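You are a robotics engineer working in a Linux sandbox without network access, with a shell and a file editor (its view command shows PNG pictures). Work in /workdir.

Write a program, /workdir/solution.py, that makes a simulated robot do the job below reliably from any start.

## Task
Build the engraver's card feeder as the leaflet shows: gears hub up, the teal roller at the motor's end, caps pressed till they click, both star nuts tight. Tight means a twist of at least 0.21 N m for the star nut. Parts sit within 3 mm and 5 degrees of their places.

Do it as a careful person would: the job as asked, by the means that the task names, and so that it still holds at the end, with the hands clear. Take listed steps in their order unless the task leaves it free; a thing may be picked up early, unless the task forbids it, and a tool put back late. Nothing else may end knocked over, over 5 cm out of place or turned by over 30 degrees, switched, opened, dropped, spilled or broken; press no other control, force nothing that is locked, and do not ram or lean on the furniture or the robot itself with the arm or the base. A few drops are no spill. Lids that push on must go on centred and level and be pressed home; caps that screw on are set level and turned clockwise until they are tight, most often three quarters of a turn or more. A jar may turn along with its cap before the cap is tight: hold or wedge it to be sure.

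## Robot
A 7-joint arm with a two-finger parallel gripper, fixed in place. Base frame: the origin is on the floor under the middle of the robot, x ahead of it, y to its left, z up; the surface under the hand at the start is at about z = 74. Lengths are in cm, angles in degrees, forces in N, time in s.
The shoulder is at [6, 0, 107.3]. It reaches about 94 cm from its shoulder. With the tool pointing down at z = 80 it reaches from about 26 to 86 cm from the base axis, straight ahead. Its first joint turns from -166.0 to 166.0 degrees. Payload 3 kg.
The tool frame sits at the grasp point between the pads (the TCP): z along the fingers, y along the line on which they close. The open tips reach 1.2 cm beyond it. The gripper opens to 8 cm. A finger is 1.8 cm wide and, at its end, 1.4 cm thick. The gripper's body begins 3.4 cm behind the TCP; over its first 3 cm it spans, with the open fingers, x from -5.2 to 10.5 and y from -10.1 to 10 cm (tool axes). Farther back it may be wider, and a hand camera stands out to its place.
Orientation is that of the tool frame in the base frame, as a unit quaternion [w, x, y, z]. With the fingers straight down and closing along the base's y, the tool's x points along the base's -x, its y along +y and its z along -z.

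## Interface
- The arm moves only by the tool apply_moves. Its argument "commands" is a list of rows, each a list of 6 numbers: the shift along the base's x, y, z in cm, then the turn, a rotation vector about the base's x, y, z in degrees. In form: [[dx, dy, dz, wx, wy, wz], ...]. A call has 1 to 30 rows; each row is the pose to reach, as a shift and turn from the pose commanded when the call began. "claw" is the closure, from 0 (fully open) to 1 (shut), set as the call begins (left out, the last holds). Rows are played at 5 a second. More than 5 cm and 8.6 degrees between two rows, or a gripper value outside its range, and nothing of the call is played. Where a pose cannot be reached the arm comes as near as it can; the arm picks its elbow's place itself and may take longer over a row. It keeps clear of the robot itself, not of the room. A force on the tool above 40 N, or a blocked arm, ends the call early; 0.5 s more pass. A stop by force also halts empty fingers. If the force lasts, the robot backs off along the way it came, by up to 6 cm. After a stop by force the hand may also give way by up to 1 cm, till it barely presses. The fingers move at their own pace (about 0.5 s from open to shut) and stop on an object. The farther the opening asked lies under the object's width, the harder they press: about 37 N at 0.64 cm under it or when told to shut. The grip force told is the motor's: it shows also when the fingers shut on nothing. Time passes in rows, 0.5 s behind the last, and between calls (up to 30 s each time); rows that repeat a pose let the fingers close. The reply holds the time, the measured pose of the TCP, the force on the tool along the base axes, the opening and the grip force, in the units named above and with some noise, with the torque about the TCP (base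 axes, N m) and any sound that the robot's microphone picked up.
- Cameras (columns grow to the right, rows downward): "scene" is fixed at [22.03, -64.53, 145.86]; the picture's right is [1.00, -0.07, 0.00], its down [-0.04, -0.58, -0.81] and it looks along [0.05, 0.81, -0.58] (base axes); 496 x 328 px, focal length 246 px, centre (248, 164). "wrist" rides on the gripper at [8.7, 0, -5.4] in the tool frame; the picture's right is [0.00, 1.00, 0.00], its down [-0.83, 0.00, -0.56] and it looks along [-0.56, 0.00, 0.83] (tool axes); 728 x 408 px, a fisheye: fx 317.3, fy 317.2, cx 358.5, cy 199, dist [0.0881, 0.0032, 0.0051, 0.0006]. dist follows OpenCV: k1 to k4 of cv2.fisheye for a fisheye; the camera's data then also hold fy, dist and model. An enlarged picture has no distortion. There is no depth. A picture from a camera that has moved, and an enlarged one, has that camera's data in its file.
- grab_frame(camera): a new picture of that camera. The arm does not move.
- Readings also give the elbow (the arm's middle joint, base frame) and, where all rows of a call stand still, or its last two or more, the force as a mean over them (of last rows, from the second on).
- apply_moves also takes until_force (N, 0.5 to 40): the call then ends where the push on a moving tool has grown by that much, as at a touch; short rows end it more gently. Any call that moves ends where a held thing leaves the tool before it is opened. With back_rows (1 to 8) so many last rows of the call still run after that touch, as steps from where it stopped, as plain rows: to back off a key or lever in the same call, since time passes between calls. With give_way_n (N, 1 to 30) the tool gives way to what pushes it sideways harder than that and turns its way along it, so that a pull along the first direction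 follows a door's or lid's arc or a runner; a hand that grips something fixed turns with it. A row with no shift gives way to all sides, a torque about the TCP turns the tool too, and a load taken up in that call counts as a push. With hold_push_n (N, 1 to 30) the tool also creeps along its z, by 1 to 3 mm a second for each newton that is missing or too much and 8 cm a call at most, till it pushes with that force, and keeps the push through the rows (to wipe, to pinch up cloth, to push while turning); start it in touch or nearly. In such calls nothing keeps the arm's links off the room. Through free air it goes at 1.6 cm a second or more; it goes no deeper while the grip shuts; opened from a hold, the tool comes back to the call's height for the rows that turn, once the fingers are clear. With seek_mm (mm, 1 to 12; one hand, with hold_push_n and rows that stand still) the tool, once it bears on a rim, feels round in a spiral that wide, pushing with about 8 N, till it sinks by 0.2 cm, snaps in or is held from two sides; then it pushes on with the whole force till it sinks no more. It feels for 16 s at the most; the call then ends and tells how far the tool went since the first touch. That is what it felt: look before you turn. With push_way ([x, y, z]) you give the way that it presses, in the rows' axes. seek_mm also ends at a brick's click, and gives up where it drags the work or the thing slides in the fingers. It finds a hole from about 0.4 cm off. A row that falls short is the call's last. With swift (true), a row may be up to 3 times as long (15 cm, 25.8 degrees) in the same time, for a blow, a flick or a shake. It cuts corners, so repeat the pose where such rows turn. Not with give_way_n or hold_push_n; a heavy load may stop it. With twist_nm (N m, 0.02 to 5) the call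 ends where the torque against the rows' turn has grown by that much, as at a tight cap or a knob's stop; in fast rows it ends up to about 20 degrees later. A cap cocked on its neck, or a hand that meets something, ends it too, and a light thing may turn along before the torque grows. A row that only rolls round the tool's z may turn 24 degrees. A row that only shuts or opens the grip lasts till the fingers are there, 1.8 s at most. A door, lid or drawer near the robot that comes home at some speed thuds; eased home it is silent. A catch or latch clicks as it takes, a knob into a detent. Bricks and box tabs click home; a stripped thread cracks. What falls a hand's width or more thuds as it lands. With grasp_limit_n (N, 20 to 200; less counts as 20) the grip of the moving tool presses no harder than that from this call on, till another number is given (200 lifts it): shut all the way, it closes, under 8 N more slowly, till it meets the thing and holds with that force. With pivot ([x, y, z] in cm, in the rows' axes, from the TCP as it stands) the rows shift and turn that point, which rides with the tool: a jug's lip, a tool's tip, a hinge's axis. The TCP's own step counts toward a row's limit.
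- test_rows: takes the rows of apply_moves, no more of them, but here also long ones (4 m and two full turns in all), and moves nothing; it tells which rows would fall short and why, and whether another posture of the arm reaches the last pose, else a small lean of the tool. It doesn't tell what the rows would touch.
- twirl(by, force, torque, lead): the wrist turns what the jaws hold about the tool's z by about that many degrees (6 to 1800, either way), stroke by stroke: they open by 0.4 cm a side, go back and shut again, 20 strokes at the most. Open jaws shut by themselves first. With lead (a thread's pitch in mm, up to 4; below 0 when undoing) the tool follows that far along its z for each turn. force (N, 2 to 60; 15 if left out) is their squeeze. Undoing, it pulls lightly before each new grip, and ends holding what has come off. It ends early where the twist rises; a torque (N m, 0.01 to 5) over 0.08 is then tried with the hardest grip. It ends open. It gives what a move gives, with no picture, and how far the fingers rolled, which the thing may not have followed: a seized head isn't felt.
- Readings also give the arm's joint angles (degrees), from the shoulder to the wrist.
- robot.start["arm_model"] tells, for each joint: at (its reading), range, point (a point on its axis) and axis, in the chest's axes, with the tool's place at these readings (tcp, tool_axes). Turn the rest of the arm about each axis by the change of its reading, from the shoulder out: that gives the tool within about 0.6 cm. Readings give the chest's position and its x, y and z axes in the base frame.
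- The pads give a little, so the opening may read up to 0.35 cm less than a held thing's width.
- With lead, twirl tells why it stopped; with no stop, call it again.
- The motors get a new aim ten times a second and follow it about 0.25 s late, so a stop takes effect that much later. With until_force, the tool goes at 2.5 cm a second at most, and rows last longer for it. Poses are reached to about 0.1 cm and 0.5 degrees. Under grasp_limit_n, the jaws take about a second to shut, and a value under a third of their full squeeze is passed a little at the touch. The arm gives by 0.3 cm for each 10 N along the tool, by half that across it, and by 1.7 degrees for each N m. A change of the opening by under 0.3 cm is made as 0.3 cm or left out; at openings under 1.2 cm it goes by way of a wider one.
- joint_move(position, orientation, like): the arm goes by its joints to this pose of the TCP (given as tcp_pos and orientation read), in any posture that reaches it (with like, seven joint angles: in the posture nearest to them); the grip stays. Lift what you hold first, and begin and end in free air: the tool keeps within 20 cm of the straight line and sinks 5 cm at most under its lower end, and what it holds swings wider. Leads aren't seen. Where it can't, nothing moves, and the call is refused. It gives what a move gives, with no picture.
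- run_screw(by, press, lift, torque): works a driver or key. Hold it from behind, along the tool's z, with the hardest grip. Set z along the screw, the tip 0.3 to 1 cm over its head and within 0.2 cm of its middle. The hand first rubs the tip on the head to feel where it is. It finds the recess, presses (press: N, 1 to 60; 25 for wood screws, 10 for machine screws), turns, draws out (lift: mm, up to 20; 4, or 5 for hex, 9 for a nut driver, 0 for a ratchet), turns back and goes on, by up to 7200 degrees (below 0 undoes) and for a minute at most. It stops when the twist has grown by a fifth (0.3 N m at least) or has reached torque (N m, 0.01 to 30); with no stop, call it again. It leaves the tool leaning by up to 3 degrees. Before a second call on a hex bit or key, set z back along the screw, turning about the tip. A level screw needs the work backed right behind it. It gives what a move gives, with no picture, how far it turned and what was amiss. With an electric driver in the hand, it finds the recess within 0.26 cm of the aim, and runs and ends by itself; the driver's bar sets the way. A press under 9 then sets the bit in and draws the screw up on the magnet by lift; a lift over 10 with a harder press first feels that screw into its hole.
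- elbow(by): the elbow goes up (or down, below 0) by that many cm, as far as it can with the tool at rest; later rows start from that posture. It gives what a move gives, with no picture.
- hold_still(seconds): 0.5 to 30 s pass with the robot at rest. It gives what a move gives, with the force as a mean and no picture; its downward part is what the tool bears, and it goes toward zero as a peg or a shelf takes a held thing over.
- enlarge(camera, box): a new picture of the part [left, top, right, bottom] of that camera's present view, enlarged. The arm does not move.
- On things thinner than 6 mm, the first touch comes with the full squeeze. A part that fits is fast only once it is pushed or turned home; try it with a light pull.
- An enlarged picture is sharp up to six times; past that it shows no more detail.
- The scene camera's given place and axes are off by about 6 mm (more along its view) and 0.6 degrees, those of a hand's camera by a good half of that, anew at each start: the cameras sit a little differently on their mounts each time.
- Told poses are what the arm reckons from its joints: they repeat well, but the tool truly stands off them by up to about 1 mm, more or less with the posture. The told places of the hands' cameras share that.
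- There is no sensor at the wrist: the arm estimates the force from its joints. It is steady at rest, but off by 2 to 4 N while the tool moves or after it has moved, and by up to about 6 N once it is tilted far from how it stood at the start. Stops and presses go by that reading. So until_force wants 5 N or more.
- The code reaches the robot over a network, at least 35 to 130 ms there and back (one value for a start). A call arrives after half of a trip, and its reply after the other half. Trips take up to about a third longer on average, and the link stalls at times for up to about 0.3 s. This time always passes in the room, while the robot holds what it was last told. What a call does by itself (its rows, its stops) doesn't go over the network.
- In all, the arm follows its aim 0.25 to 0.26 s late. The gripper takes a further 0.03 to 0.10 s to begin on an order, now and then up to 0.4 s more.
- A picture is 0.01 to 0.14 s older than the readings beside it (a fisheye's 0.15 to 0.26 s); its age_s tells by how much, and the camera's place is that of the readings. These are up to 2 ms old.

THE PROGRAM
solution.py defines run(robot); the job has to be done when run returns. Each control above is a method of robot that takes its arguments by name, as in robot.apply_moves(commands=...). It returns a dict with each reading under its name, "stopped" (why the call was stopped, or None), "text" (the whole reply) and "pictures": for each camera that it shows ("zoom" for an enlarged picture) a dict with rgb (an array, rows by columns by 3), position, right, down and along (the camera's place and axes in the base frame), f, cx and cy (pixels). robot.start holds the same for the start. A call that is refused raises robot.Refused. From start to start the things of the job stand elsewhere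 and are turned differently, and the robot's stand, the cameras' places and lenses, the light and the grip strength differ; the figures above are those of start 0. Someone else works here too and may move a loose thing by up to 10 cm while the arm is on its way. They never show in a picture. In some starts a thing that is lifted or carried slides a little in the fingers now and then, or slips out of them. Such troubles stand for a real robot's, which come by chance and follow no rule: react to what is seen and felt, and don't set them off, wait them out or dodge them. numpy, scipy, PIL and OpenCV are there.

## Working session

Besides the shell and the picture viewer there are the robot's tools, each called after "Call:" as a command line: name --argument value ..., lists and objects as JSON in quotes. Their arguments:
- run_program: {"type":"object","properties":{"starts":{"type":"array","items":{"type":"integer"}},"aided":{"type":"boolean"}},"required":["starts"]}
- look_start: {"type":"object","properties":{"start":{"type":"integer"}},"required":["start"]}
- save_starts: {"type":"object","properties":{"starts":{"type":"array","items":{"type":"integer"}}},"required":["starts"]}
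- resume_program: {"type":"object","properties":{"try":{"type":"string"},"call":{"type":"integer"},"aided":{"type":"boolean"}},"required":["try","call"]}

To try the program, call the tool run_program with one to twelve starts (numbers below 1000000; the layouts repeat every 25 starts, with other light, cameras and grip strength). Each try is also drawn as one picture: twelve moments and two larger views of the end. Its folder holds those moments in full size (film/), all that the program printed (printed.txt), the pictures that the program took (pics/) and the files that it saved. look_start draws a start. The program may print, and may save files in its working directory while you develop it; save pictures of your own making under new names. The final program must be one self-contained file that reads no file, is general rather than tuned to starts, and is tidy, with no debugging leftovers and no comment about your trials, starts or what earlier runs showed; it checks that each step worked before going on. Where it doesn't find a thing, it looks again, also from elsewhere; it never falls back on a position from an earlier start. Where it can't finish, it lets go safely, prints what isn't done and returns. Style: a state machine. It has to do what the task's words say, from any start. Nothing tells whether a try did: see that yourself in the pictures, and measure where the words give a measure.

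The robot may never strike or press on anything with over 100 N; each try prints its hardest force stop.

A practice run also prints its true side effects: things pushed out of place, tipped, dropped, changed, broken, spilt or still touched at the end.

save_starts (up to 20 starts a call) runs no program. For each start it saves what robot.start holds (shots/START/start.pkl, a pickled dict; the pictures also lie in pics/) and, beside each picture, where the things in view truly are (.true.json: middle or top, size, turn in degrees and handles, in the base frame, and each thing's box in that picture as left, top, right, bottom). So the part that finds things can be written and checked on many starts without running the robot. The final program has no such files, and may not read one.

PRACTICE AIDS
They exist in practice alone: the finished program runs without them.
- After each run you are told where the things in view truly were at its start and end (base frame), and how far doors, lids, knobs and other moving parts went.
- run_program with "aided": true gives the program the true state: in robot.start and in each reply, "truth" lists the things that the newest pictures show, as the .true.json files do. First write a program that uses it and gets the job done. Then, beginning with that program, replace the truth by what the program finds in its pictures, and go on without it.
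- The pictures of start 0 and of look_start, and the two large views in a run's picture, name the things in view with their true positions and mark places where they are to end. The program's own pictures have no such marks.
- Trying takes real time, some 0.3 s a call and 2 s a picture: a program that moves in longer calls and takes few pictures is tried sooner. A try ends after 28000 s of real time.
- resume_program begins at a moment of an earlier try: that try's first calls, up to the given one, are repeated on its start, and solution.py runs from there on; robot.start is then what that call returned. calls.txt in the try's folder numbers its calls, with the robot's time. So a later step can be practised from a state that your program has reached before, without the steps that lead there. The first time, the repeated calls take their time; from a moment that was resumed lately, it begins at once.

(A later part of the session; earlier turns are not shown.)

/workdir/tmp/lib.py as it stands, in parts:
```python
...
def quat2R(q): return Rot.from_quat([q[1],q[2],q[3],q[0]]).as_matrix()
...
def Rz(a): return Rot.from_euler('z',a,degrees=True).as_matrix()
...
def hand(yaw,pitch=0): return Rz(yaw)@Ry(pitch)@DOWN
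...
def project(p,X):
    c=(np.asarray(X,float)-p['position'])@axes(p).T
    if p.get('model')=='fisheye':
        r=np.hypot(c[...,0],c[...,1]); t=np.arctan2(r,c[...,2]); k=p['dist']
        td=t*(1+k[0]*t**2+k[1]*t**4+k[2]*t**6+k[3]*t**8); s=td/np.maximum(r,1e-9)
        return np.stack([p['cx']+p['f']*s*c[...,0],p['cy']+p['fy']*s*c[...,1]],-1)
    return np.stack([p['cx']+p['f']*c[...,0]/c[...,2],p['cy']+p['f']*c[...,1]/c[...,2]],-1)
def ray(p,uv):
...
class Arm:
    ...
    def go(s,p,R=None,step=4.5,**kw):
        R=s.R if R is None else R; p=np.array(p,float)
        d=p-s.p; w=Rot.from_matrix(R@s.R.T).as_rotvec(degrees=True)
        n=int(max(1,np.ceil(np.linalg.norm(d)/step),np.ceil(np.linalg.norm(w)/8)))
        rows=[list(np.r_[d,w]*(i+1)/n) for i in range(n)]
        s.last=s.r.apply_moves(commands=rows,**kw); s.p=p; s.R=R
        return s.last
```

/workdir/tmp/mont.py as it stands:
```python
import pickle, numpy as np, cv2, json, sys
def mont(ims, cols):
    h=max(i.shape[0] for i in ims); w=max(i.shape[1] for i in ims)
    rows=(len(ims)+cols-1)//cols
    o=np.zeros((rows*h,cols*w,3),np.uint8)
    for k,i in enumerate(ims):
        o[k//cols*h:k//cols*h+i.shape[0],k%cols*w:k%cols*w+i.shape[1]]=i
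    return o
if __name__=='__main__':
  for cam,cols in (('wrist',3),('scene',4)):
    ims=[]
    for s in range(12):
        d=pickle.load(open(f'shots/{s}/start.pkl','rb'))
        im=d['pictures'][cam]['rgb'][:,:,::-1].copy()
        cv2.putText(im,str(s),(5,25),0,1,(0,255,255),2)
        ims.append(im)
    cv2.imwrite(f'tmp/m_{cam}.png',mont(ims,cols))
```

Call:
run_program --starts '[0]'

```text
start 0: the program ran to its end; ended at 3 s after 7 calls; force stops 0; side effects: none; picture: runs/004_start0/film.png
truly, at the start (base frame, cm): feeder chassis middle [42.4, 33.8, 78.1], turned -138.0 degrees; feeder deck middle [31.2, 64.5, 75.7], turned -65.0 degrees; bearing bar middle [38.3, 67.7, 75.8], turned -65.0 degrees; drive gear middle [44.6, 52.1, 74.6], turned -22.0 degrees; drive roller middle [52.3, 18.3, 75.1], turned -48.0 degrees; cleaning roller middle [60.2, 31.0, 75.1], turned 82.0 degrees; drive gear middle [22.3, 43.0, 74.6], turned -126.0 degrees; drive roller middle [53.1, 11.5, 75.1], turned -105.0 degrees; pinch roller middle [67.6, 5.8, 75.1], turned -162.0 degrees; drive gear middle [26.6, 52.5, 74.6], turned -73.0 degrees; drive roller middle [58.8, 5.7, 75.1], turned -170.0 degrees; pinch roller middle [51.3, 26.0, 75.1], turned -92.0 degrees; idler gear middle [34.5, 49.6, 74.6], turned -56.0 degrees; spacer sleeve middle [63.6, 8.4, 75.2], turned -153.0 degrees; idler gear middle [13.0, 59.2, 74.6], turned -153.0 degrees; spacer sleeve middle [65.0, 25.9, 75.2], turned 89.0 degrees
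truly, at the end (base frame, cm): feeder chassis middle [42.4, 33.8, 78.1], turned -138.0 degrees; feeder deck middle [31.2, 64.5, 75.7], turned -65.0 degrees; bearing bar middle [38.3, 67.7, 75.8], turned -65.0 degrees; drive gear middle [44.6, 52.1, 74.6], turned -22.0 degrees; drive roller middle [52.3, 18.3, 75.1], turned -48.0 degrees; cleaning roller middle [60.2, 31.0, 75.1], turned 82.0 degrees; drive roller middle [53.1, 11.5, 75.1], turned -105.0 degrees; pinch roller middle [67.6, 5.8, 75.1], turned -162.0 degrees; drive gear middle [26.6, 52.5, 74.6], turned -73.0 degrees; drive roller middle [58.8, 5.7, 75.1], turned -170.0 degrees; pinch roller middle [51.3, 26.0, 75.1], turned -92.0 degrees; idler gear middle [34.5, 49.6, 74.6], turned -56.0 degrees; spacer sleeve middle [63.6, 8.4, 75.2], turned -153.0 degrees; spacer sleeve middle [65.0, 25.9, 75.2], turned 89.0 degrees; shaft cap middle [55.0, 28.6, 74.7], turned 72.0 degrees; shaft cap middle [69.8, 29.9, 74.7], turned -25.0 degrees
t: 1.8
tcp_pos: [49.96, 42.01, 106.06]
orientation: [0.163, -0.339, 0.925, 0.059]
contact_force: [-0.7, -1.0, 0.8]
wrist_torque: [-0.08, 0.09, 0.12]
width: 8.01
grip_force: 0.0
joint angles: [36.2, 2.5, 7.7, 123.6, -2.9, 34.0, 5.7]
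elbow: [13.09, 6.51, 138.48]
joints allow a turn about the tool's z of: [110.0, -210.0]
chest position: [-0.04, -0.01, 107.3]
chest axes: [[1.0, 0.0, 0.0002], [0.0, 1.0, 0.0001], [-0.0002, -0.0001, 1.0]]
dict_keys(['stopped', 'text', 't', 'tcp_pos', 'orientation', 'contact_force', 'wrist_torque', 'width', 'grip_force', 'joint angles', 'elbow', "joints allow a turn about the tool's z of", 'chest position', 'chest axes', 'pictures']) dict_keys([])
taken
1.37 times; it has an f, cx and cy of its own
{'position': array([ 42.3 ,  35.54, 107.92]), 'right': array([-0.646 ,  0.7634, -0.0025]), 'down': array([0.4434, 0.3778, 0.8129]), 'along': array([ 0.6215,  0.524 , -0.5825]), 'f': 434.1, 'cx': 349.7, 'cy': 435.8, 'age_s': 0.201, 'rgb': (728, 728, 3)}
2.77 times; it has an f, cx and cy of its own
{'position': array([ 42.3 ,  35.54, 107.91]), 'right': array([-0.6456,  0.7637, -0.0022]), 'down': array([0.4436, 0.3774, 0.813 ]), 'along': array([ 0.6217,  0.5238, -0.5824]), 'f': 878.9, 'cx': 708.2, 'cy': 722.4, 'age_s': 0.197, 'rgb': (728, 728, 3)}
2.70 times; it has an f, cx and cy of its own
{'position': array([ 42.3 ,  35.53, 107.92]), 'right': array([-0.6454,  0.7639, -0.0021]), 'down': array([0.4436, 0.3771, 0.8131]), 'along': array([ 0.6219,  0.5238, -0.5822]), 'f': 855.8, 'cx': -17.7, 'cy': 717.9, 'age_s': 0.194, 'rgb': (728, 728, 3)}
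2.95 times; it has an f, cx and cy of its own
{'position': array([ 42.3 ,  35.52, 107.92]), 'right': array([-0.6453,  0.764 , -0.0021]), 'down': array([0.4436, 0.377 , 0.8131]), 'along': array([ 0.622 ,  0.5237, -0.5821]), 'f': 936.5, 'cx': 708.2, 'cy': 256.8, 'age_s': 0.214, 'rgb': (728, 728, 3)}
2.88 times; it has an f, cx and cy of its own
{'position': array([ 42.3 ,  35.52, 107.92]), 'right': array([-0.6453,  0.764 , -0.0022]), 'down': array([0.4436, 0.377 , 0.8132]), 'along': array([ 0.622 ,  0.5237, -0.5821]), 'f': 914.4, 'cx': -18.9, 'cy': 257.6, 'age_s': 0.188, 'rgb': (728, 728, 3)}
```

```bash
cd /workdir; ls runs/004_start0 runs/004_start0/*; cat runs/004_start0/calls.txt
```

```text
runs/004_start0/calls.txt
runs/004_start0/film.png
runs/004_start0/printed.txt
runs/004_start0/solution.py

runs/004_start0:
calls.txt
film
film.png
pics
printed.txt
solution.py

runs/004_start0/film:
00_0s.png
01_0s.png
02_0s.png
03_0s.png
04_0s.png
05_0s.png
06_3s.png
07_3s.png
08_3s.png
09_3s.png
10_3s.png
11_3s.png

runs/004_start0/pics:
000_scene.json
000_scene.png
000_wrist.json
000_wrist.png
002_wrist.json
002_wrist.png
003_zoom.json
003_zoom.png
004_zoom.json
004_zoom.png
005_zoom.json
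005_zoom.png
006_zoom.json
006_zoom.png
007_zoom.json
007_zoom.png
1 1.8 s apply_moves
2 1.9 s grab_frame
3 2.0 s enlarge
4 2.1 s enlarge
5 2.3 s enlarge
6 2.4 s enlarge
7 2.5 s enlarge
```

View /workdir/runs/004_start0/film.png

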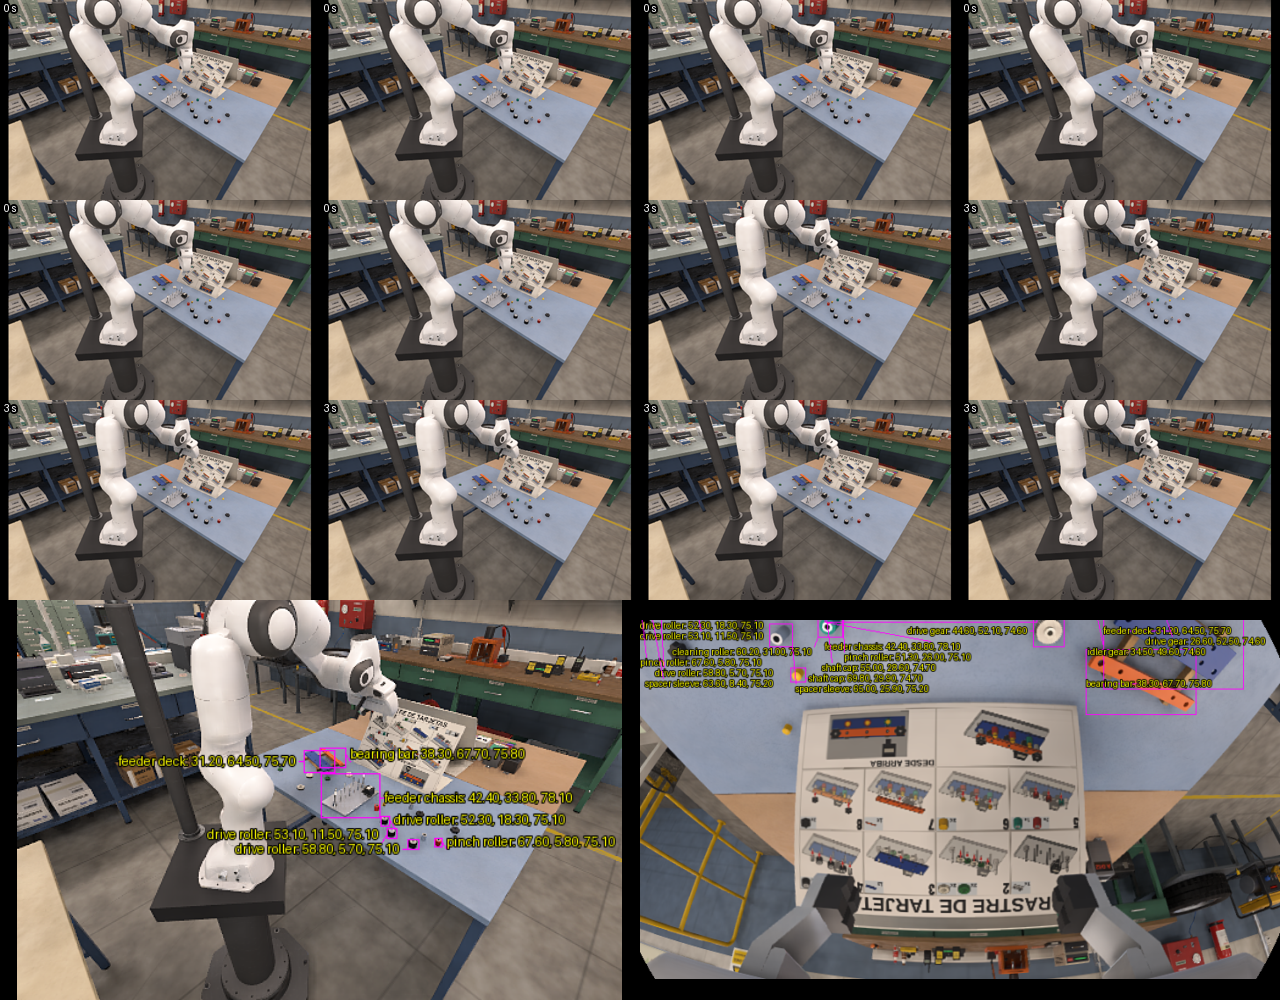

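```bash
cd /workdir; cat tmp/lib.py > solution.py; cat >> solution.py <<'E'
def run(robot):
    a=Arm(robot)
    a.go([50,42,106],hand(40,-20))
    p0=robot.grab_frame(camera='wrist')['pictures']['wrist']
    cam=p0['position']
    cells=[(462,275),(380,275),(298,275),(218,275),(458,205),(378,205),(298,205),(220,205),(412,130),(262,130)]
    dirs=ray(p0,cells)
    R=hand(40,-34)
    a.go(cam-R@np.array([8.7,0,-5.4]),R)
    p=robot.grab_frame(camera='wrist')['pictures']['wrist']
    for k,d in enumerate(dirs):
        u,v=project(p,cam+d*35); h=48 if k<8 else 62
        r=robot.enlarge(camera='wrist',box=[int(u-h),max(0,int(v-h)),int(u+h),int(v+h)])
        cv2.imwrite(f'panel{k}.png',r['pictures']['zoom']['rgb'][::-1,::-1,::-1])
E
```

```text
(no output)
```

Call:
run_program --starts '[0]'

```text
start 0: the program ran to its end; ended at 5 s after 14 calls; force stops 0; side effects: none; picture: runs/005_start0/film.png
truly, at the start (base frame, cm): feeder chassis middle [42.4, 33.8, 78.1], turned -138.0 degrees; feeder deck middle [31.2, 64.5, 75.7], turned -65.0 degrees; bearing bar middle [38.3, 67.7, 75.8], turned -65.0 degrees; drive gear middle [44.6, 52.1, 74.6], turned -22.0 degrees; drive roller middle [52.3, 18.3, 75.1], turned -48.0 degrees; cleaning roller middle [60.2, 31.0, 75.1], turned 82.0 degrees; drive gear middle [22.3, 43.0, 74.6], turned -126.0 degrees; drive roller middle [53.1, 11.5, 75.1], turned -105.0 degrees; pinch roller middle [67.6, 5.8, 75.1], turned -162.0 degrees; drive gear middle [26.6, 52.5, 74.6], turned -73.0 degrees; drive roller middle [58.8, 5.7, 75.1], turned -170.0 degrees; pinch roller middle [51.3, 26.0, 75.1], turned -92.0 degrees; idler gear middle [34.5, 49.6, 74.6], turned -56.0 degrees; spacer sleeve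 middle [63.6, 8.4, 75.2], turned -153.0 degrees; idler gear middle [13.0, 59.2, 74.6], turned -153.0 degrees; spacer sleeve middle [65.0, 25.9, 75.2], turned 89.0 degrees
truly, at the end (base frame, cm): feeder chassis middle [42.4, 33.8, 78.1], turned -138.0 degrees; feeder deck middle [31.2, 64.5, 75.7], turned -65.0 degrees; bearing bar middle [38.3, 67.7, 75.8], turned -65.0 degrees; drive gear middle [44.6, 52.1, 74.6], turned -22.0 degrees; drive roller middle [52.3, 18.3, 75.1], turned -48.0 degrees; cleaning roller middle [60.2, 31.0, 75.1], turned 82.0 degrees; drive roller middle [53.1, 11.5, 75.1], turned -105.0 degrees; pinch roller middle [67.6, 5.8, 75.1], turned -162.0 degrees; drive roller middle [58.8, 5.7, 75.1], turned -170.0 degrees; pinch roller middle [51.3, 26.0, 75.1], turned -92.0 degrees; idler gear middle [34.5, 49.6, 74.6], turned -56.0 degrees; spacer sleeve middle [65.0, 25.9, 75.2], turned 89.0 degrees; shaft cap middle [55.0, 28.6, 74.7], turned 72.0 degrees; shaft cap middle [69.8, 29.9, 74.7], turned -25.0 degrees; shaft cap middle [81.5, 31.4, 74.7], turned -7.0 degrees; star nut middle [66.8, 21.0, 74.8], turned -28.0 degrees
```

```bash
cd /workdir; ls runs/005_start0; python3 - <<'E'
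import sys; sys.path.insert(0,'tmp')
from mont import mont
import cv2,glob
ims=[cv2.imread(glob.glob(f'runs/005_start0/**/panel{k}.png',recursive=True)[0]) for k in range(10)]
cv2.imwrite('tmp/l1.png',mont(ims[:4],2)); cv2.imwrite('tmp/l2.png',mont(ims[4:8],2)); cv2.imwrite('tmp/l3.png',mont(ims[8:],2))
E
```

```text
calls.txt
film
film.png
panel0.png
panel1.png
panel2.png
panel3.png
panel4.png
panel5.png
panel6.png
panel7.png
panel8.png
panel9.png
pics
printed.txt
solution.py
```

View /workdir/tmp/l1.png

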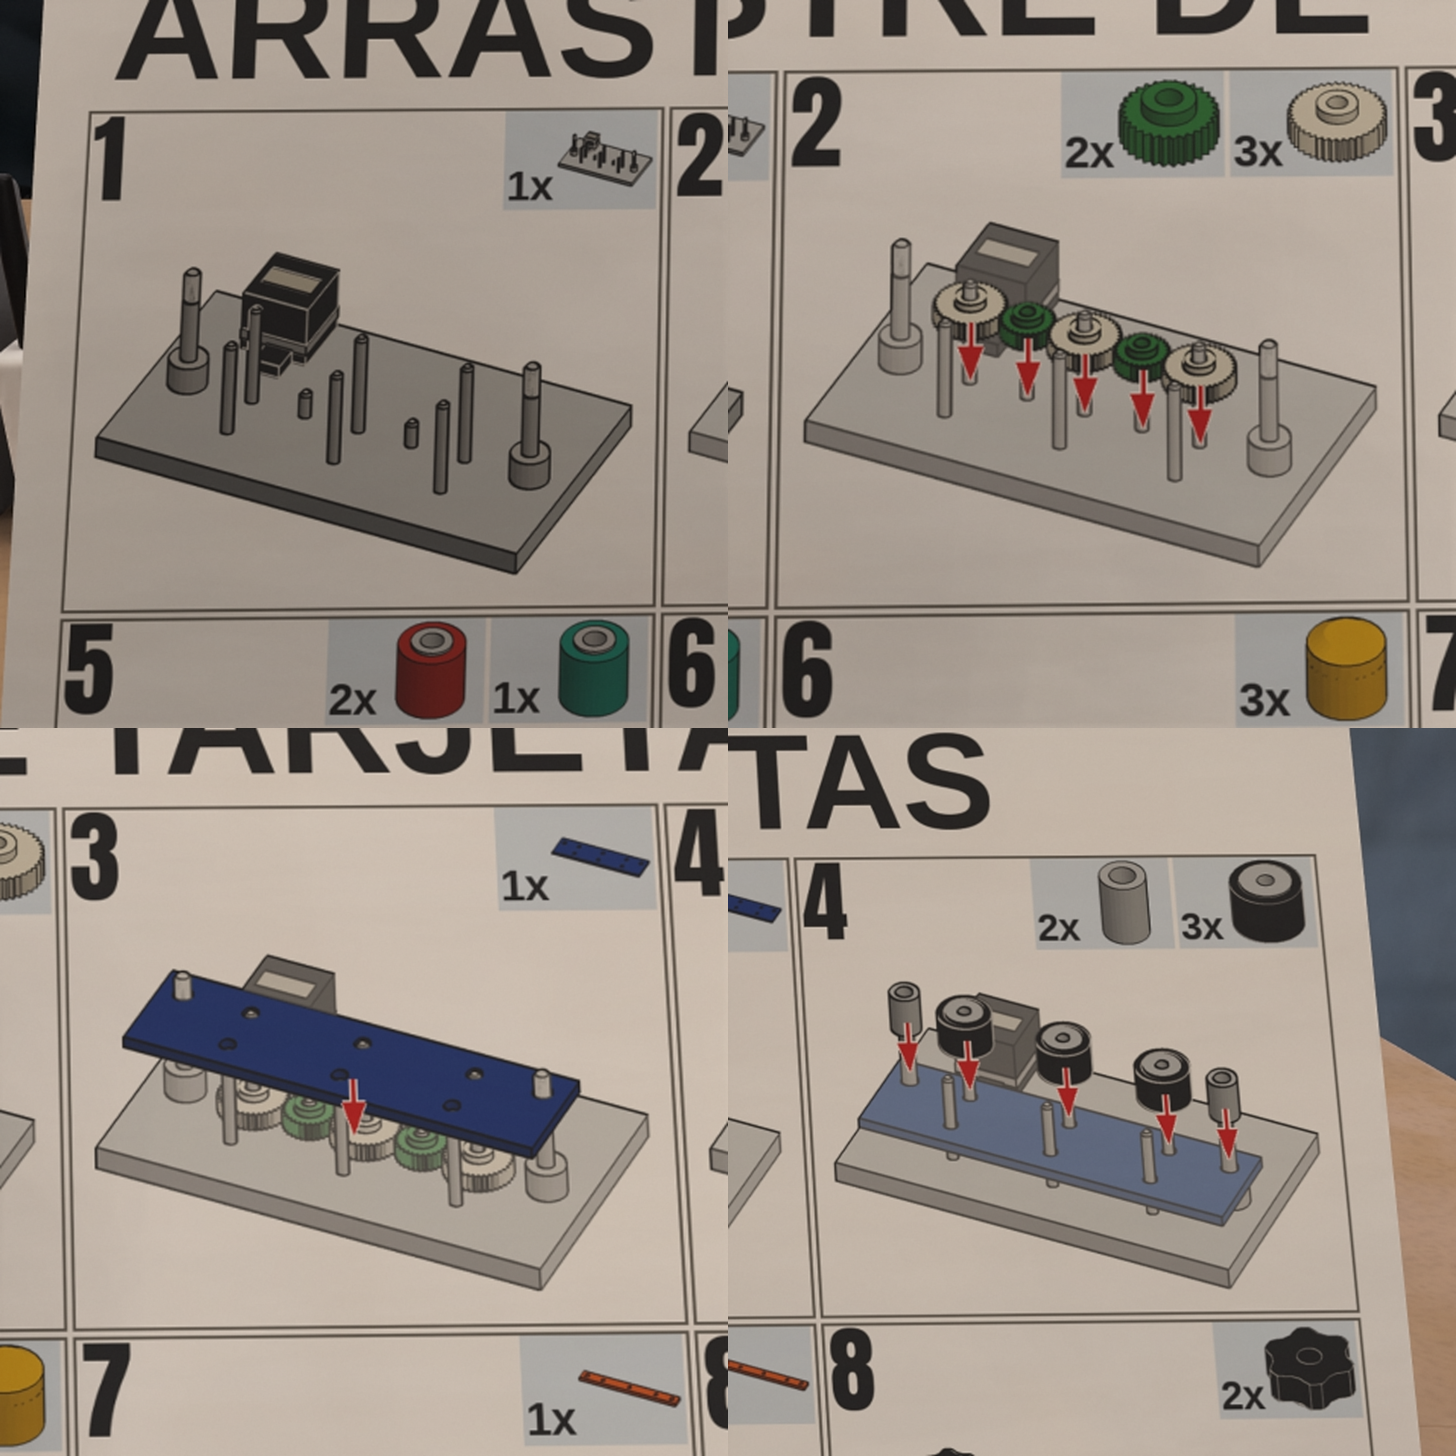

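View /workdir/tmp/l2.png

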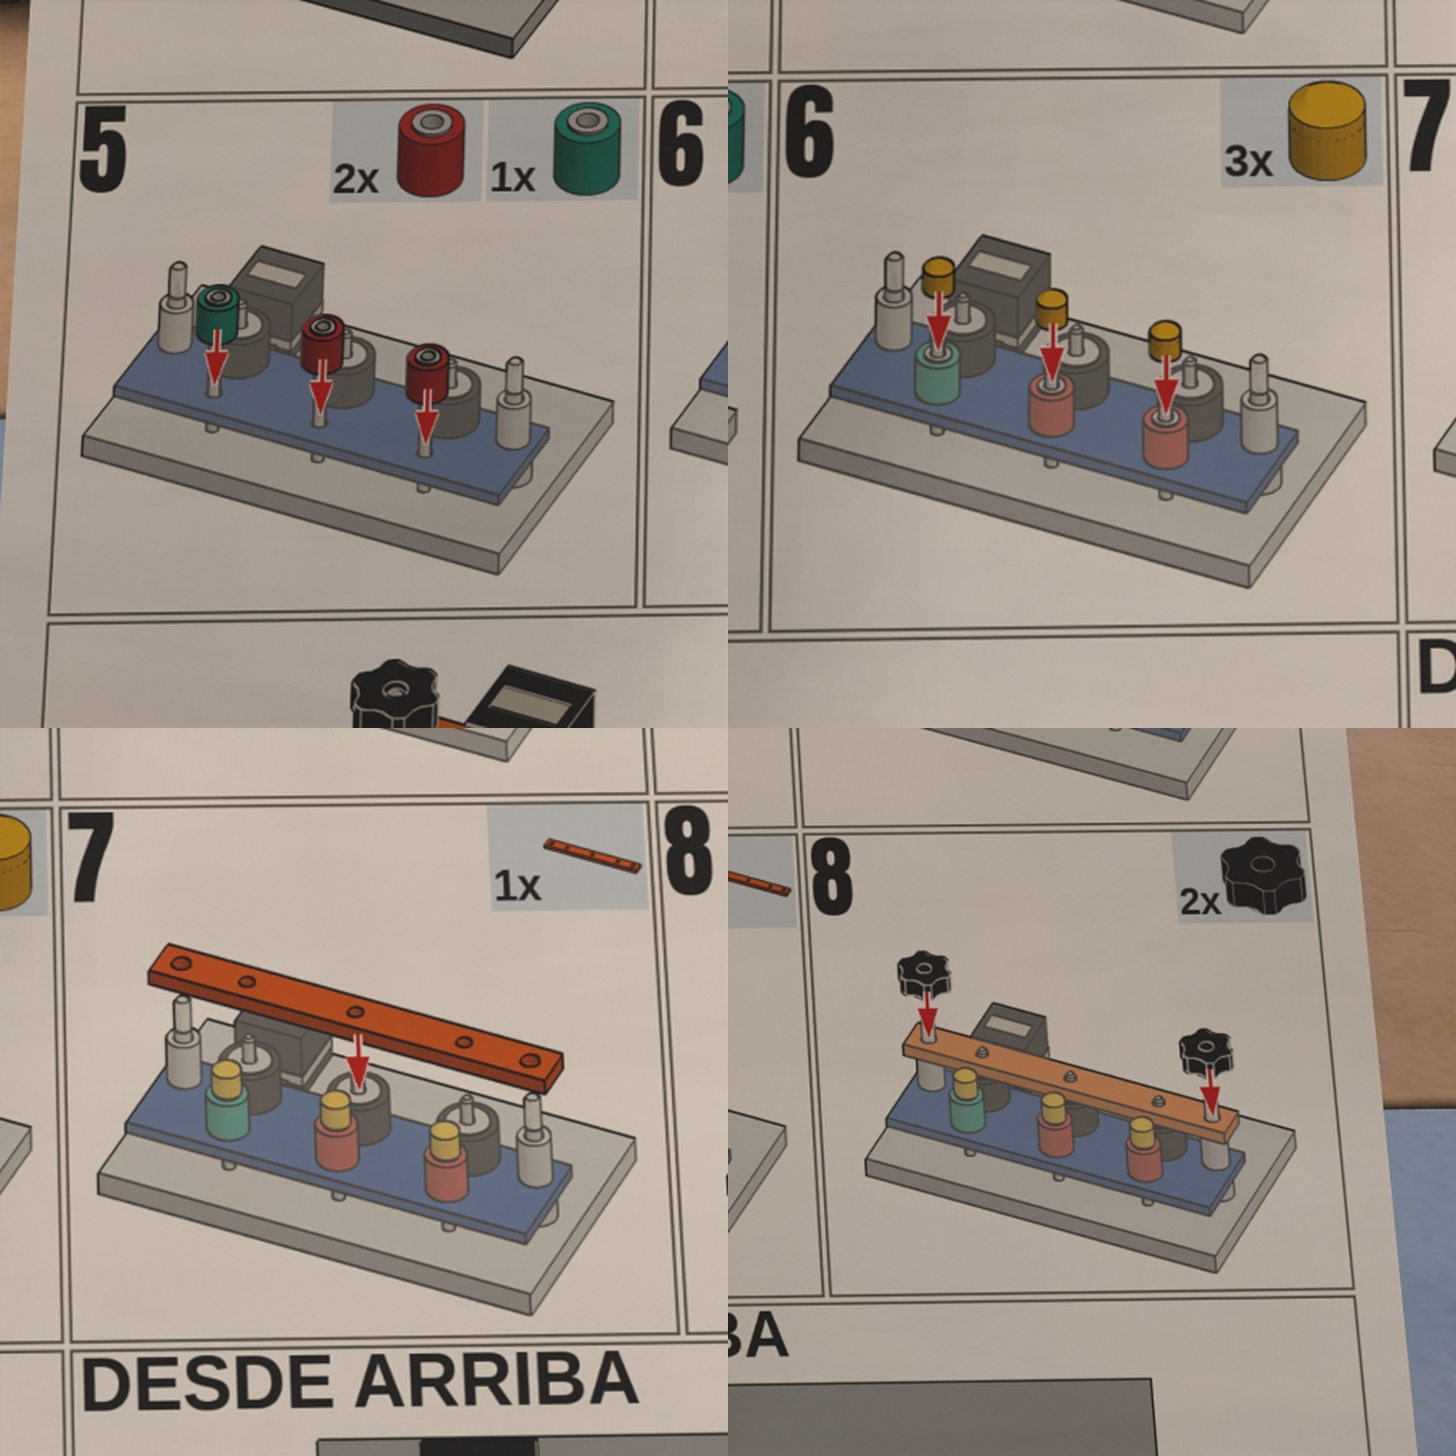

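View /workdir/tmp/l3.png

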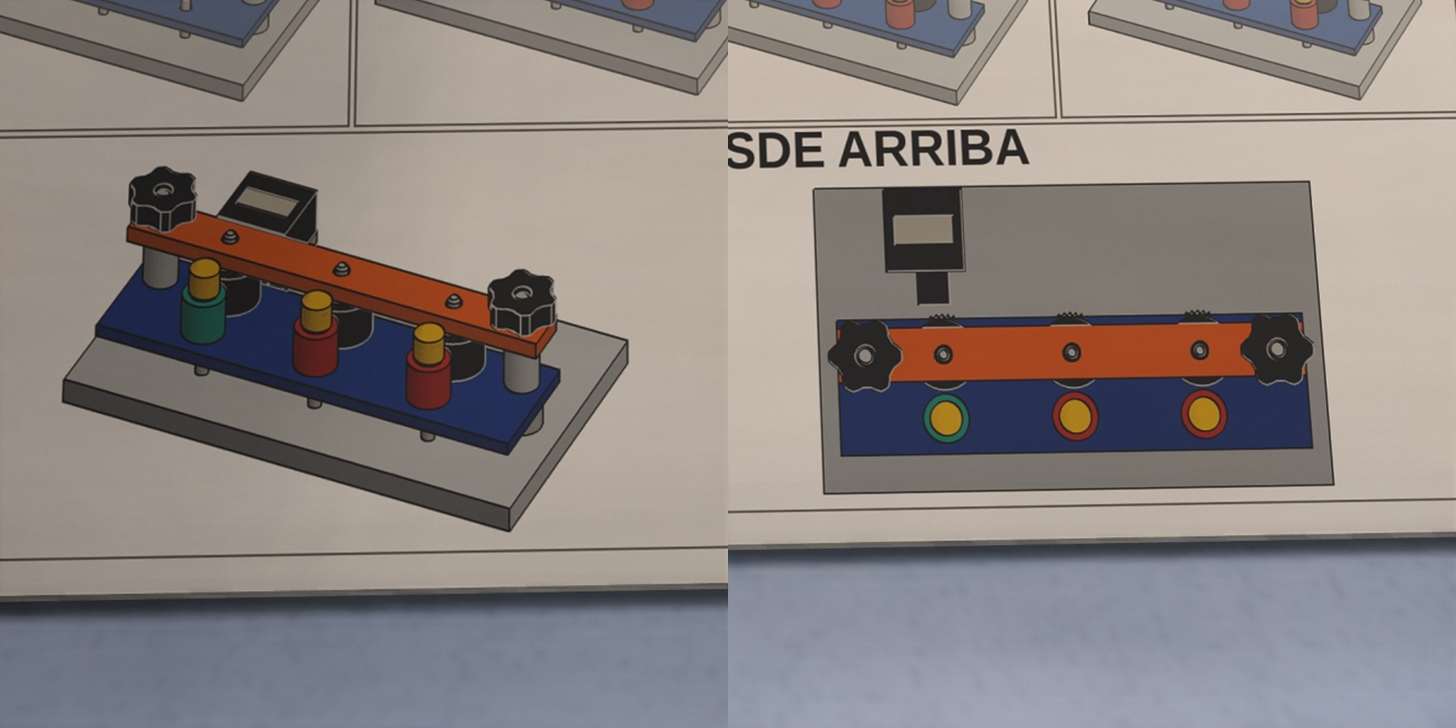

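```bash
cd /workdir
python3 - <<'E'
import pickle,numpy as np
for s in range(25):
    d=pickle.load(open(f'shots/{s}/start.pkl','rb')); p=d['pictures']['scene']; w=d['pictures']['wrist']
    import sys; sys.path.insert(0,'tmp')
    from lib import *
    R=quat2R(d['orientation'])
    print(s,p['position'],np.round(p['along'],2),p['f'],'|',np.round((w['position']-d['tcp_pos'])@R,2),np.round(w['along']@R,3),np.round(w['right']@R,3),w['f'],w['fy'],w['cx'],w['cy'],w['dist'],w['rgb'].shape[:2],d['width'])
E
```

```text
0 [ 22.03 -64.53 145.86] [ 0.05  0.81 -0.58] 246.1 | [ 8.76  0.02 -5.24] [-0.565 -0.     0.825] [0.001 1.    0.001] 317.3 317.2 358.5 199.0 [0.0881 0.0032 0.0051 0.0006] (408, 728) 8.01
1 [ 39.9   49.8  145.66] [-0.16 -0.34 -0.93] 192.6 | [ 8.79  0.02 -5.23] [-0.563  0.001  0.827] [-0.     1.    -0.001] 317.3 317.2 358.5 199.0 [0.0881 0.0032 0.0051 0.0006] (408, 728) 8.01
2 [ 22.21  49.79 129.7 ] [ 0.36 -0.35 -0.86] 166.2 | [ 8.78  0.02 -5.24] [-0.563  0.001  0.827] [ 0.001  1.    -0.001] 317.3 317.2 358.5 199.0 [0.0881 0.0032 0.0051 0.0006] (408, 728) 7.99
3 [ 40.33 -64.55 146.03] [ 0.56  0.77 -0.29] 190.6 | [ 8.75  0.05 -5.28] [-0.562 -0.001  0.827] [-0.003  1.    -0.   ] 317.3 317.2 358.5 199.0 [0.0881 0.0032 0.0051 0.0006] (408, 728) 8.01
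4 [ 22.18 -64.46 130.06] [ 0.3   0.93 -0.23] 186.1 | [ 8.76  0.01 -5.24] [-0.562  0.001  0.827] [ 0.002  1.    -0.   ] 317.3 317.2 358.5 199.0 [0.0881 0.0032 0.0051 0.0006] (408, 728) 8.0
5 [ 22.08 -64.52 129.87] [ 0.14  0.82 -0.56] 247.7 | [ 8.75  0.03 -5.23] [-0.561  0.001  0.828] [-0.     1.    -0.001] 317.3 317.2 358.5 199.0 [0.0881 0.0032 0.0051 0.0006] (408, 728) 7.99
6 [  5.18  49.92 145.65] [ 0.3  -0.14 -0.94] 178.9 | [ 8.74  0.03 -5.24] [-0.563  0.     0.827] [0.001 1.    0.   ] 317.3 317.2 358.5 199.0 [0.0881 0.0032 0.0051 0.0006] (408, 728) 8.0
7 [ 40.02  64.62 129.75] [ 0.04 -0.64 -0.77] 166.7 | [ 8.76  0.02 -5.23] [-0.564  0.001  0.826] [ 0.002  1.    -0.001] 317.3 317.2 358.5 199.0 [0.0881 0.0032 0.0051 0.0006] (408, 728) 8.02
8 [ 21.75 -49.58 145.88] [-0.43  0.72 -0.55] 178.9 | [ 8.76  0.03 -5.23] [-0.562 -0.001  0.827] [-0.     1.     0.001] 317.3 317.2 358.5 199.0 [0.0881 0.0032 0.0051 0.0006] (408, 728) 7.99
9 [ 22.51  49.5  129.48] [ 0.5  -0.5  -0.71] 223.3 | [ 8.74  0.05 -5.23] [-0.562  0.     0.827] [0. 1. 0.] 317.3 317.2 358.5 199.0 [0.0881 0.0032 0.0051 0.0006] (408, 728) 8.0
10 [ 22.17  49.95 145.64] [ 0.29 -0.1  -0.95] 203.4 | [ 8.75  0.03 -5.23] [-0.561  0.002  0.828] [ 0.001  1.    -0.002] 317.3 317.2 358.5 199.0 [0.0881 0.0032 0.0051 0.0006] (408, 728) 7.99
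11 [ 22.06  64.68 129.71] [ 0.1  -0.55 -0.83] 166.2 | [ 8.75  0.03 -5.24] [-0.562 -0.003  0.827] [-0.     1.     0.003] 317.3 317.2 358.5 199.0 [0.0881 0.0032 0.0051 0.0006] (408, 728) 8.01
12 [ 22.31 -64.78 145.76] [ 0.53  0.37 -0.76] 198.4 | [ 8.76  0.02 -5.24] [-0.563  0.002  0.827] [ 0.001  1.    -0.001] 317.3 317.2 358.5 199.0 [0.0881 0.0032 0.0051 0.0006] (408, 728) 8.0
13 [ 22.2  -49.6  129.83] [ 0.34  0.69 -0.63] 221.4 | [ 8.7   0.02 -5.2 ] [-0.562 -0.     0.827] [0.    1.    0.001] 317.3 317.2 358.5 199.0 [0.0881 0.0032 0.0051 0.0006] (408, 728) 7.99
14 [ 39.83  64.69 129.73] [-0.29 -0.52 -0.8 ] 197.4 | [ 8.79  0.01 -5.24] [-0.563  0.001  0.827] [-0.001  1.    -0.001] 317.3 317.2 358.5 199.0 [0.0881 0.0032 0.0051 0.0006] (408, 728) 8.01
15 [ 22.02  64.65 129.73] [ 0.03 -0.59 -0.8 ] 166.2 | [ 8.75  0.01 -5.23] [-0.562 -0.     0.827] [0.002 1.    0.002] 317.3 317.2 358.5 199.0 [0.0881 0.0032 0.0051 0.0006] (408, 728) 7.99
16 [ 22.2  -49.5  129.96] [ 0.35  0.85 -0.4 ] 253.3 | [ 8.76  0.02 -5.26] [-0.561 -0.001  0.828] [0.    1.    0.001] 317.3 317.2 358.5 199.0 [0.0881 0.0032 0.0051 0.0006] (408, 728) 8.01
17 [ 22.2  -49.62 129.8 ] [ 0.34  0.64 -0.69] 188.7 | [ 8.76 -0.02 -5.25] [-0.563  0.     0.827] [0.002 1.    0.001] 317.3 317.2 358.5 199.0 [0.0881 0.0032 0.0051 0.0006] (408, 728) 8.0
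18 [  5.27  50.05 129.68] [ 0.45  0.09 -0.89] 234.9 | [ 8.78 -0.   -5.23] [-0.563 -0.     0.827] [-0.001  1.    -0.001] 317.3 317.2 358.5 199.0 [0.0881 0.0032 0.0051 0.0006] (408, 728) 8.01
19 [ 39.79 -64.53 145.92] [-0.36  0.8  -0.49] 246.4 | [ 8.79  0.03 -5.24] [-0.563 -0.002  0.826] [0.001 1.    0.002] 317.3 317.2 358.5 199.0 [0.0881 0.0032 0.0051 0.0006] (408, 728) 8.0
20 [ 22.55 -49.2  145.84] [ 0.53  0.77 -0.35] 215.9 | [ 8.75  0.02 -5.22] [-0.561 -0.001  0.828] [0.001 1.    0.002] 317.3 317.2 358.5 199.0 [0.0881 0.0032 0.0051 0.0006] (408, 728) 8.01
21 [ 40.12 -49.63 145.76] [ 0.21  0.63 -0.74] 234.0 | [ 8.74  0.01 -5.26] [-0.564  0.001  0.826] [ 0.001  1.    -0.001] 317.3 317.2 358.5 199.0 [0.0881 0.0032 0.0051 0.0006] (408, 728) 8.01
22 [ 39.94  50.01 145.62] [-0.11  0.02 -0.99] 166.2 | [ 8.76  0.02 -5.22] [-0.561  0.     0.828] [0.001 1.    0.   ] 317.3 317.2 358.5 199.0 [0.0881 0.0032 0.0051 0.0006] (408, 728) 7.99
23 [  5.34  64.77 129.78] [ 0.59 -0.39 -0.71] 191.5 | [ 8.74  0.03 -5.23] [-0.563 -0.001  0.826] [-0.     1.     0.001] 317.3 317.2 358.5 199.0 [0.0881 0.0032 0.0051 0.0006] (408, 728) 7.99
24 [  5.27  49.8  129.71] [ 0.45 -0.35 -0.82] 166.2 | [ 8.79 -0.02 -5.24] [-0.562  0.     0.827] [-0.     1.    -0.001] 317.3 317.2 358.5 199.0 [0.0881 0.0032 0.0051 0.0006] (408, 728) 7.99
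```

```bash
cd /workdir; cat tmp/lib.py > solution.py; cat >> solution.py <<'E'
def run(robot):
    a=Arm(robot)
    sc=robot.start['pictures']['scene']
    a.go([48,10,116],hand(0))
    P=np.array([38.,-15,122])
    d=P-sc['position']; yaw=np.degrees(np.arctan2(d[1],d[0])); pit=np.degrees(np.arctan2(-d[2],np.hypot(d[0],d[1])))
    R0=hand(yaw,pit)
    out=[]
    def shot(name):
        r=robot.hold_still(seconds=0.5)
        u,v=project(sc,a.p-a.R[:,2]*6); h=85
        z=robot.enlarge(camera='scene',box=[int(u-h),max(0,int(v-h)),int(u+h),int(v+h)])['pictures']['zoom']
        out.append((name,z,r['tcp_pos'],r['orientation'],r['width']))
        print(name,r['tcp_pos'],r['width'],r['grip_force'])
    a.go(P,R0); shot('open')
    for c in (0.5,0.75,1.0):
        robot.apply_moves(commands=[[0]*6]*4,claw=c); shot(f'c{c}')
    a.go(P,R0@Rz(90)); shot('side closed')
    robot.apply_moves(commands=[[0]*6]*4,claw=0); shot('side open')
    pickle.dump(out,open('grip.pkl','wb'))
E
```

```text
(no output)
```

Call:
run_program --starts '[16]'

```text
start 16: the program ran to its end; ended at 22 s after 19 calls; force stops 0; side effects: none; picture: runs/006_start16/film.png
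truly, at the start (base frame, cm): feeder chassis middle [47.5, 40.8, 78.1], turned -106.0 degrees; feeder deck middle [39.2, 67.6, 75.7], turned -58.0 degrees; bearing bar middle [45.8, 71.8, 75.8], turned -58.0 degrees; drive gear middle [39.6, 54.3, 74.6], turned -47.0 degrees; drive roller middle [46.4, 18.7, 75.1], turned -43.0 degrees; cleaning roller middle [65.8, 29.8, 75.1], turned -9.0 degrees; drive gear middle [34.9, 58.6, 74.6], turned -49.0 degrees; drive roller middle [48.9, 14.7, 75.1], turned -55.0 degrees; pinch roller middle [73.8, 18.0, 75.1], turned -173.0 degrees; drive gear middle [22.9, 56.5, 74.6], turned -127.0 degrees; drive roller middle [55.9, 6.8, 75.1], turned 109.0 degrees; pinch roller middle [57.3, 25.0, 75.1], turned -101.0 degrees; idler gear middle [29.9, 50.2, 74.6], turned -98.0 degrees; spacer sleeve middle [59.1, 14.0, 75.2], turned 30.0 degrees; idler gear middle [20.0, 66.1, 74.6], turned 155.0 degrees; spacer sleeve middle [55.2, 57.2, 75.2], turned -105.0 degrees
truly, at the end (base frame, cm): feeder chassis middle [47.5, 40.8, 78.1], turned -106.0 degrees; feeder deck middle [39.2, 67.6, 75.7], turned -58.0 degrees; bearing bar middle [45.8, 71.8, 75.8], turned -58.0 degrees; drive gear middle [39.6, 54.3, 74.6], turned -47.0 degrees; drive roller middle [46.4, 18.7, 75.1], turned -43.0 degrees; cleaning roller middle [65.8, 29.8, 75.1], turned -9.0 degrees; drive roller middle [48.9, 14.7, 75.1], turned -55.0 degrees; pinch roller middle [73.8, 18.0, 75.1], turned -173.0 degrees; drive gear middle [22.9, 56.5, 74.6], turned -127.0 degrees; drive roller middle [55.9, 6.8, 75.1], turned 109.0 degrees; pinch roller middle [57.3, 25.0, 75.1], turned -101.0 degrees; spacer sleeve middle [59.1, 14.0, 75.2], turned 30.0 degrees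; shaft cap middle [68.5, 33.3, 74.7], turned -28.0 degrees; shaft cap middle [66.5, 18.5, 74.7], turned -57.0 degrees; shaft cap middle [78.2, 22.2, 74.7], turned 132.0 degrees; star nut middle [65.3, 5.2, 74.8], turned -106.0 degrees
open [38.01, -15.03, 122.06] 8.01 0.1
c0.5 [38.0, -15.03, 122.06] 4.0 0.2
c0.75 [38.0, -15.03, 122.06] 1.99 0.1
c1.0 [38.0, -15.03, 122.06] 0.0 25.2
side closed [37.99, -15.01, 121.98] 0.0 25.3
side open [37.99, -15.01, 121.98] 8.01 0.0
```

```bash
cd /workdir; python3 - <<'E'
import sys; sys.path.insert(0,'tmp')
from lib import *
from mont import mont
out=pickle.load(open('runs/006_start16/grip.pkl','rb'))
ims=[]
for name,z,p,q,w in out:
    im=cv2.resize(z['rgb'][:,:,::-1].copy(),None,fx=1.3,fy=1.3); R=quat2R(q); 
    for a in range(-10,11,2):
        for b in range(-14,3,2):
            X=np.array(p)+R@(np.array([a,0,b]) if 'side' in name else np.array([0,a,b]))
            u,v=(project(z,X)*1.3).astype(int)
            cv2.circle(im,(u,v),3 if a==0 and b==0 else 1,(0,0,255) if a==0 or b==0 else (0,255,0),-1)
    cv2.putText(im,name,(5,25),0,1,(0,255,255),2)
    ims.append(im)
cv2.imwrite('tmp/a.png',mont(ims,3))
E
```

```text
(no output)
```

View /workdir/tmp/a.png

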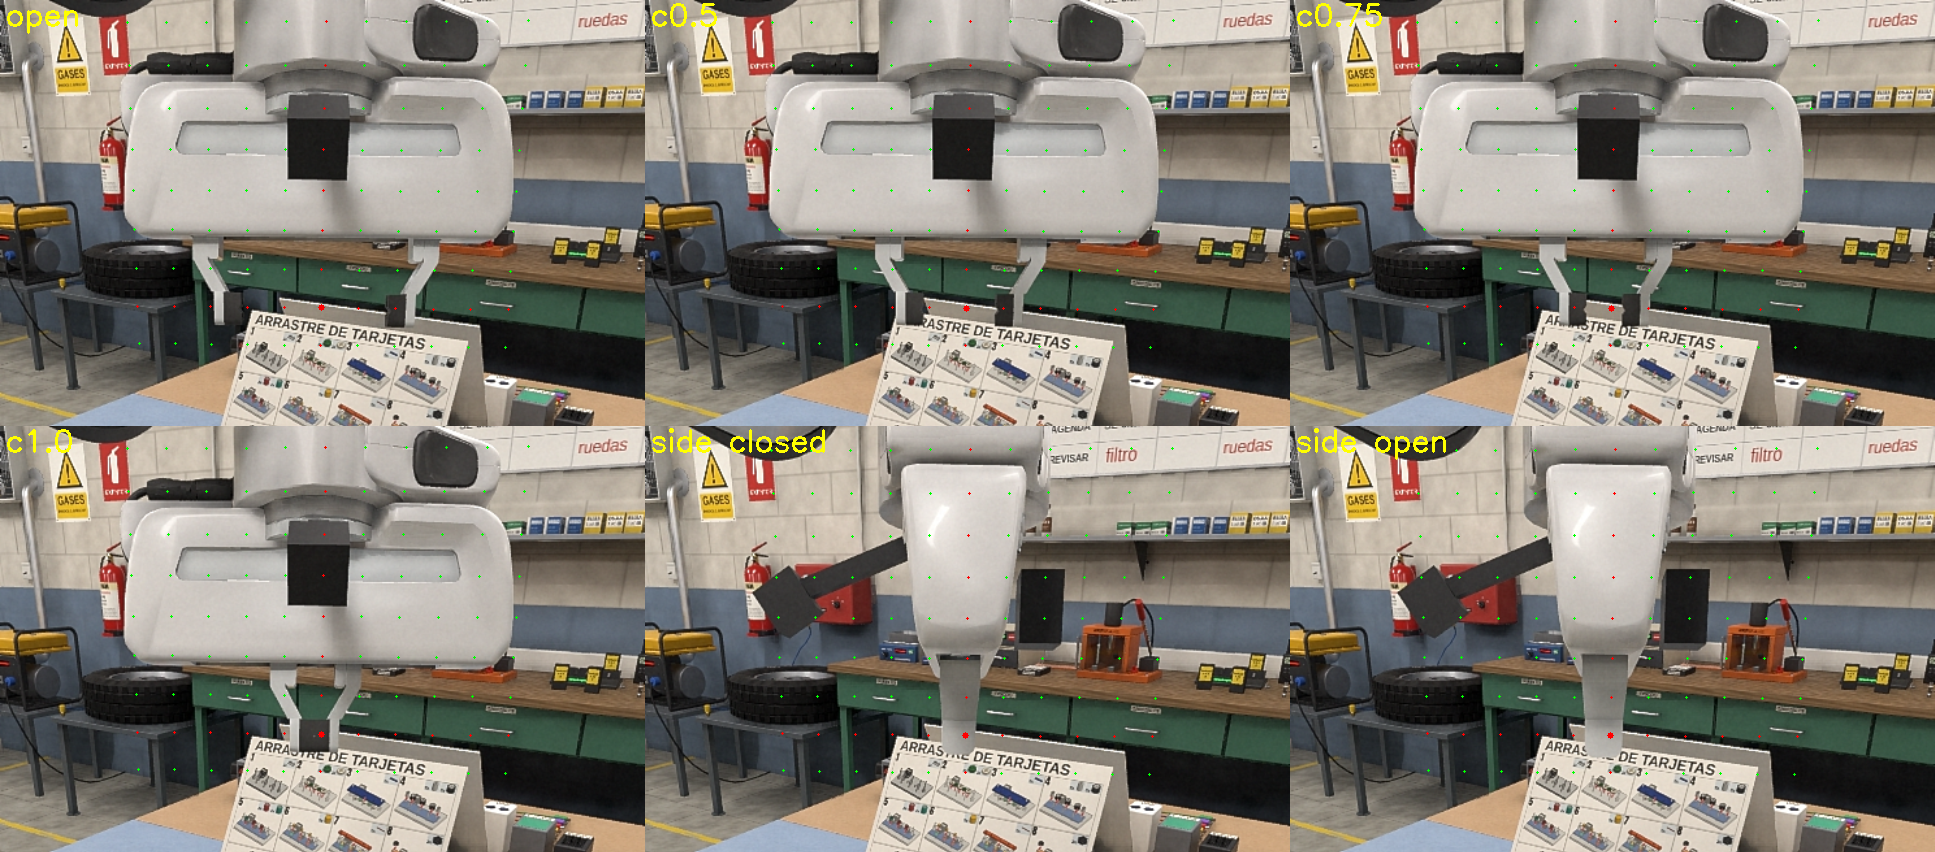

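```bash
cd /workdir
cat tmp/lib.py > solution.py; cat >> solution.py <<'E'
CAM=np.array([8.76,0.02,-5.24]); AL=np.array([-0.5625,0,0.8268])
def run(robot):
    a=Arm(robot)
    w0=robot.start['pictures']['wrist']
    out=[]
    def look(X,dist,yaw,pitch,half,name):
        R=hand(yaw,pitch); X=np.array(X,float)
        p=X-R@AL*dist-R@CAM
        a.go(p,R); r=robot.hold_still(seconds=0.5)
        h=317*half/dist
        z=robot.enlarge(camera='wrist',box=[int(358-h),max(0,int(199-h)),int(358+h),min(408,int(199+h))])
        out.append((name,z['pictures']['zoom'],r['tcp_pos'],r['orientation'],z.get('truth')))
        print(name,r['tcp_pos'],r['stopped'],r["joints allow a turn about the tool's z of"])
    C=np.array([42.4,33.8,78])
    for yaw in (-48,-3,42,87,132): look(C,26,yaw,0,12.5,f'ch{yaw}')
    for yaw in (132,42,-48): look(C,24,yaw,34,12.5,f'top{yaw}')
    for yaw in (-48,): look(C,28,yaw,-25,12.5,f'low{yaw}')
    a.go([45,40,100],hand(25))
    look([34,66,76],24,25,34,12.5,'deck top')
    look([34,66,76],24,25,0,12.5,'deck')
    for n,X in (('gear',[44.6,52.1,74.6]),('idler',[34.5,49.6,74.6])):
        look(X,21,20,0,3.5,n); look(X,17,20,34,3,n+' top')
    a.go([50,25,100],hand(0))
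    for n,X in (('drive',[52.3,18.3,75.1]),('teal',[60.2,31,75.1]),('sleeve',[65,25.9,75.2]),('nut',[66.8,21,74.8]),('cap',[69.8,29.9,74.7])):
        look(X,18,-30,0,3,n); look(X,16,-30,34,2.7,n+' top')
    pickle.dump(out,open('views.pkl','wb'))
    print(out[-1][-1])
E
```

```text
(no output)
```

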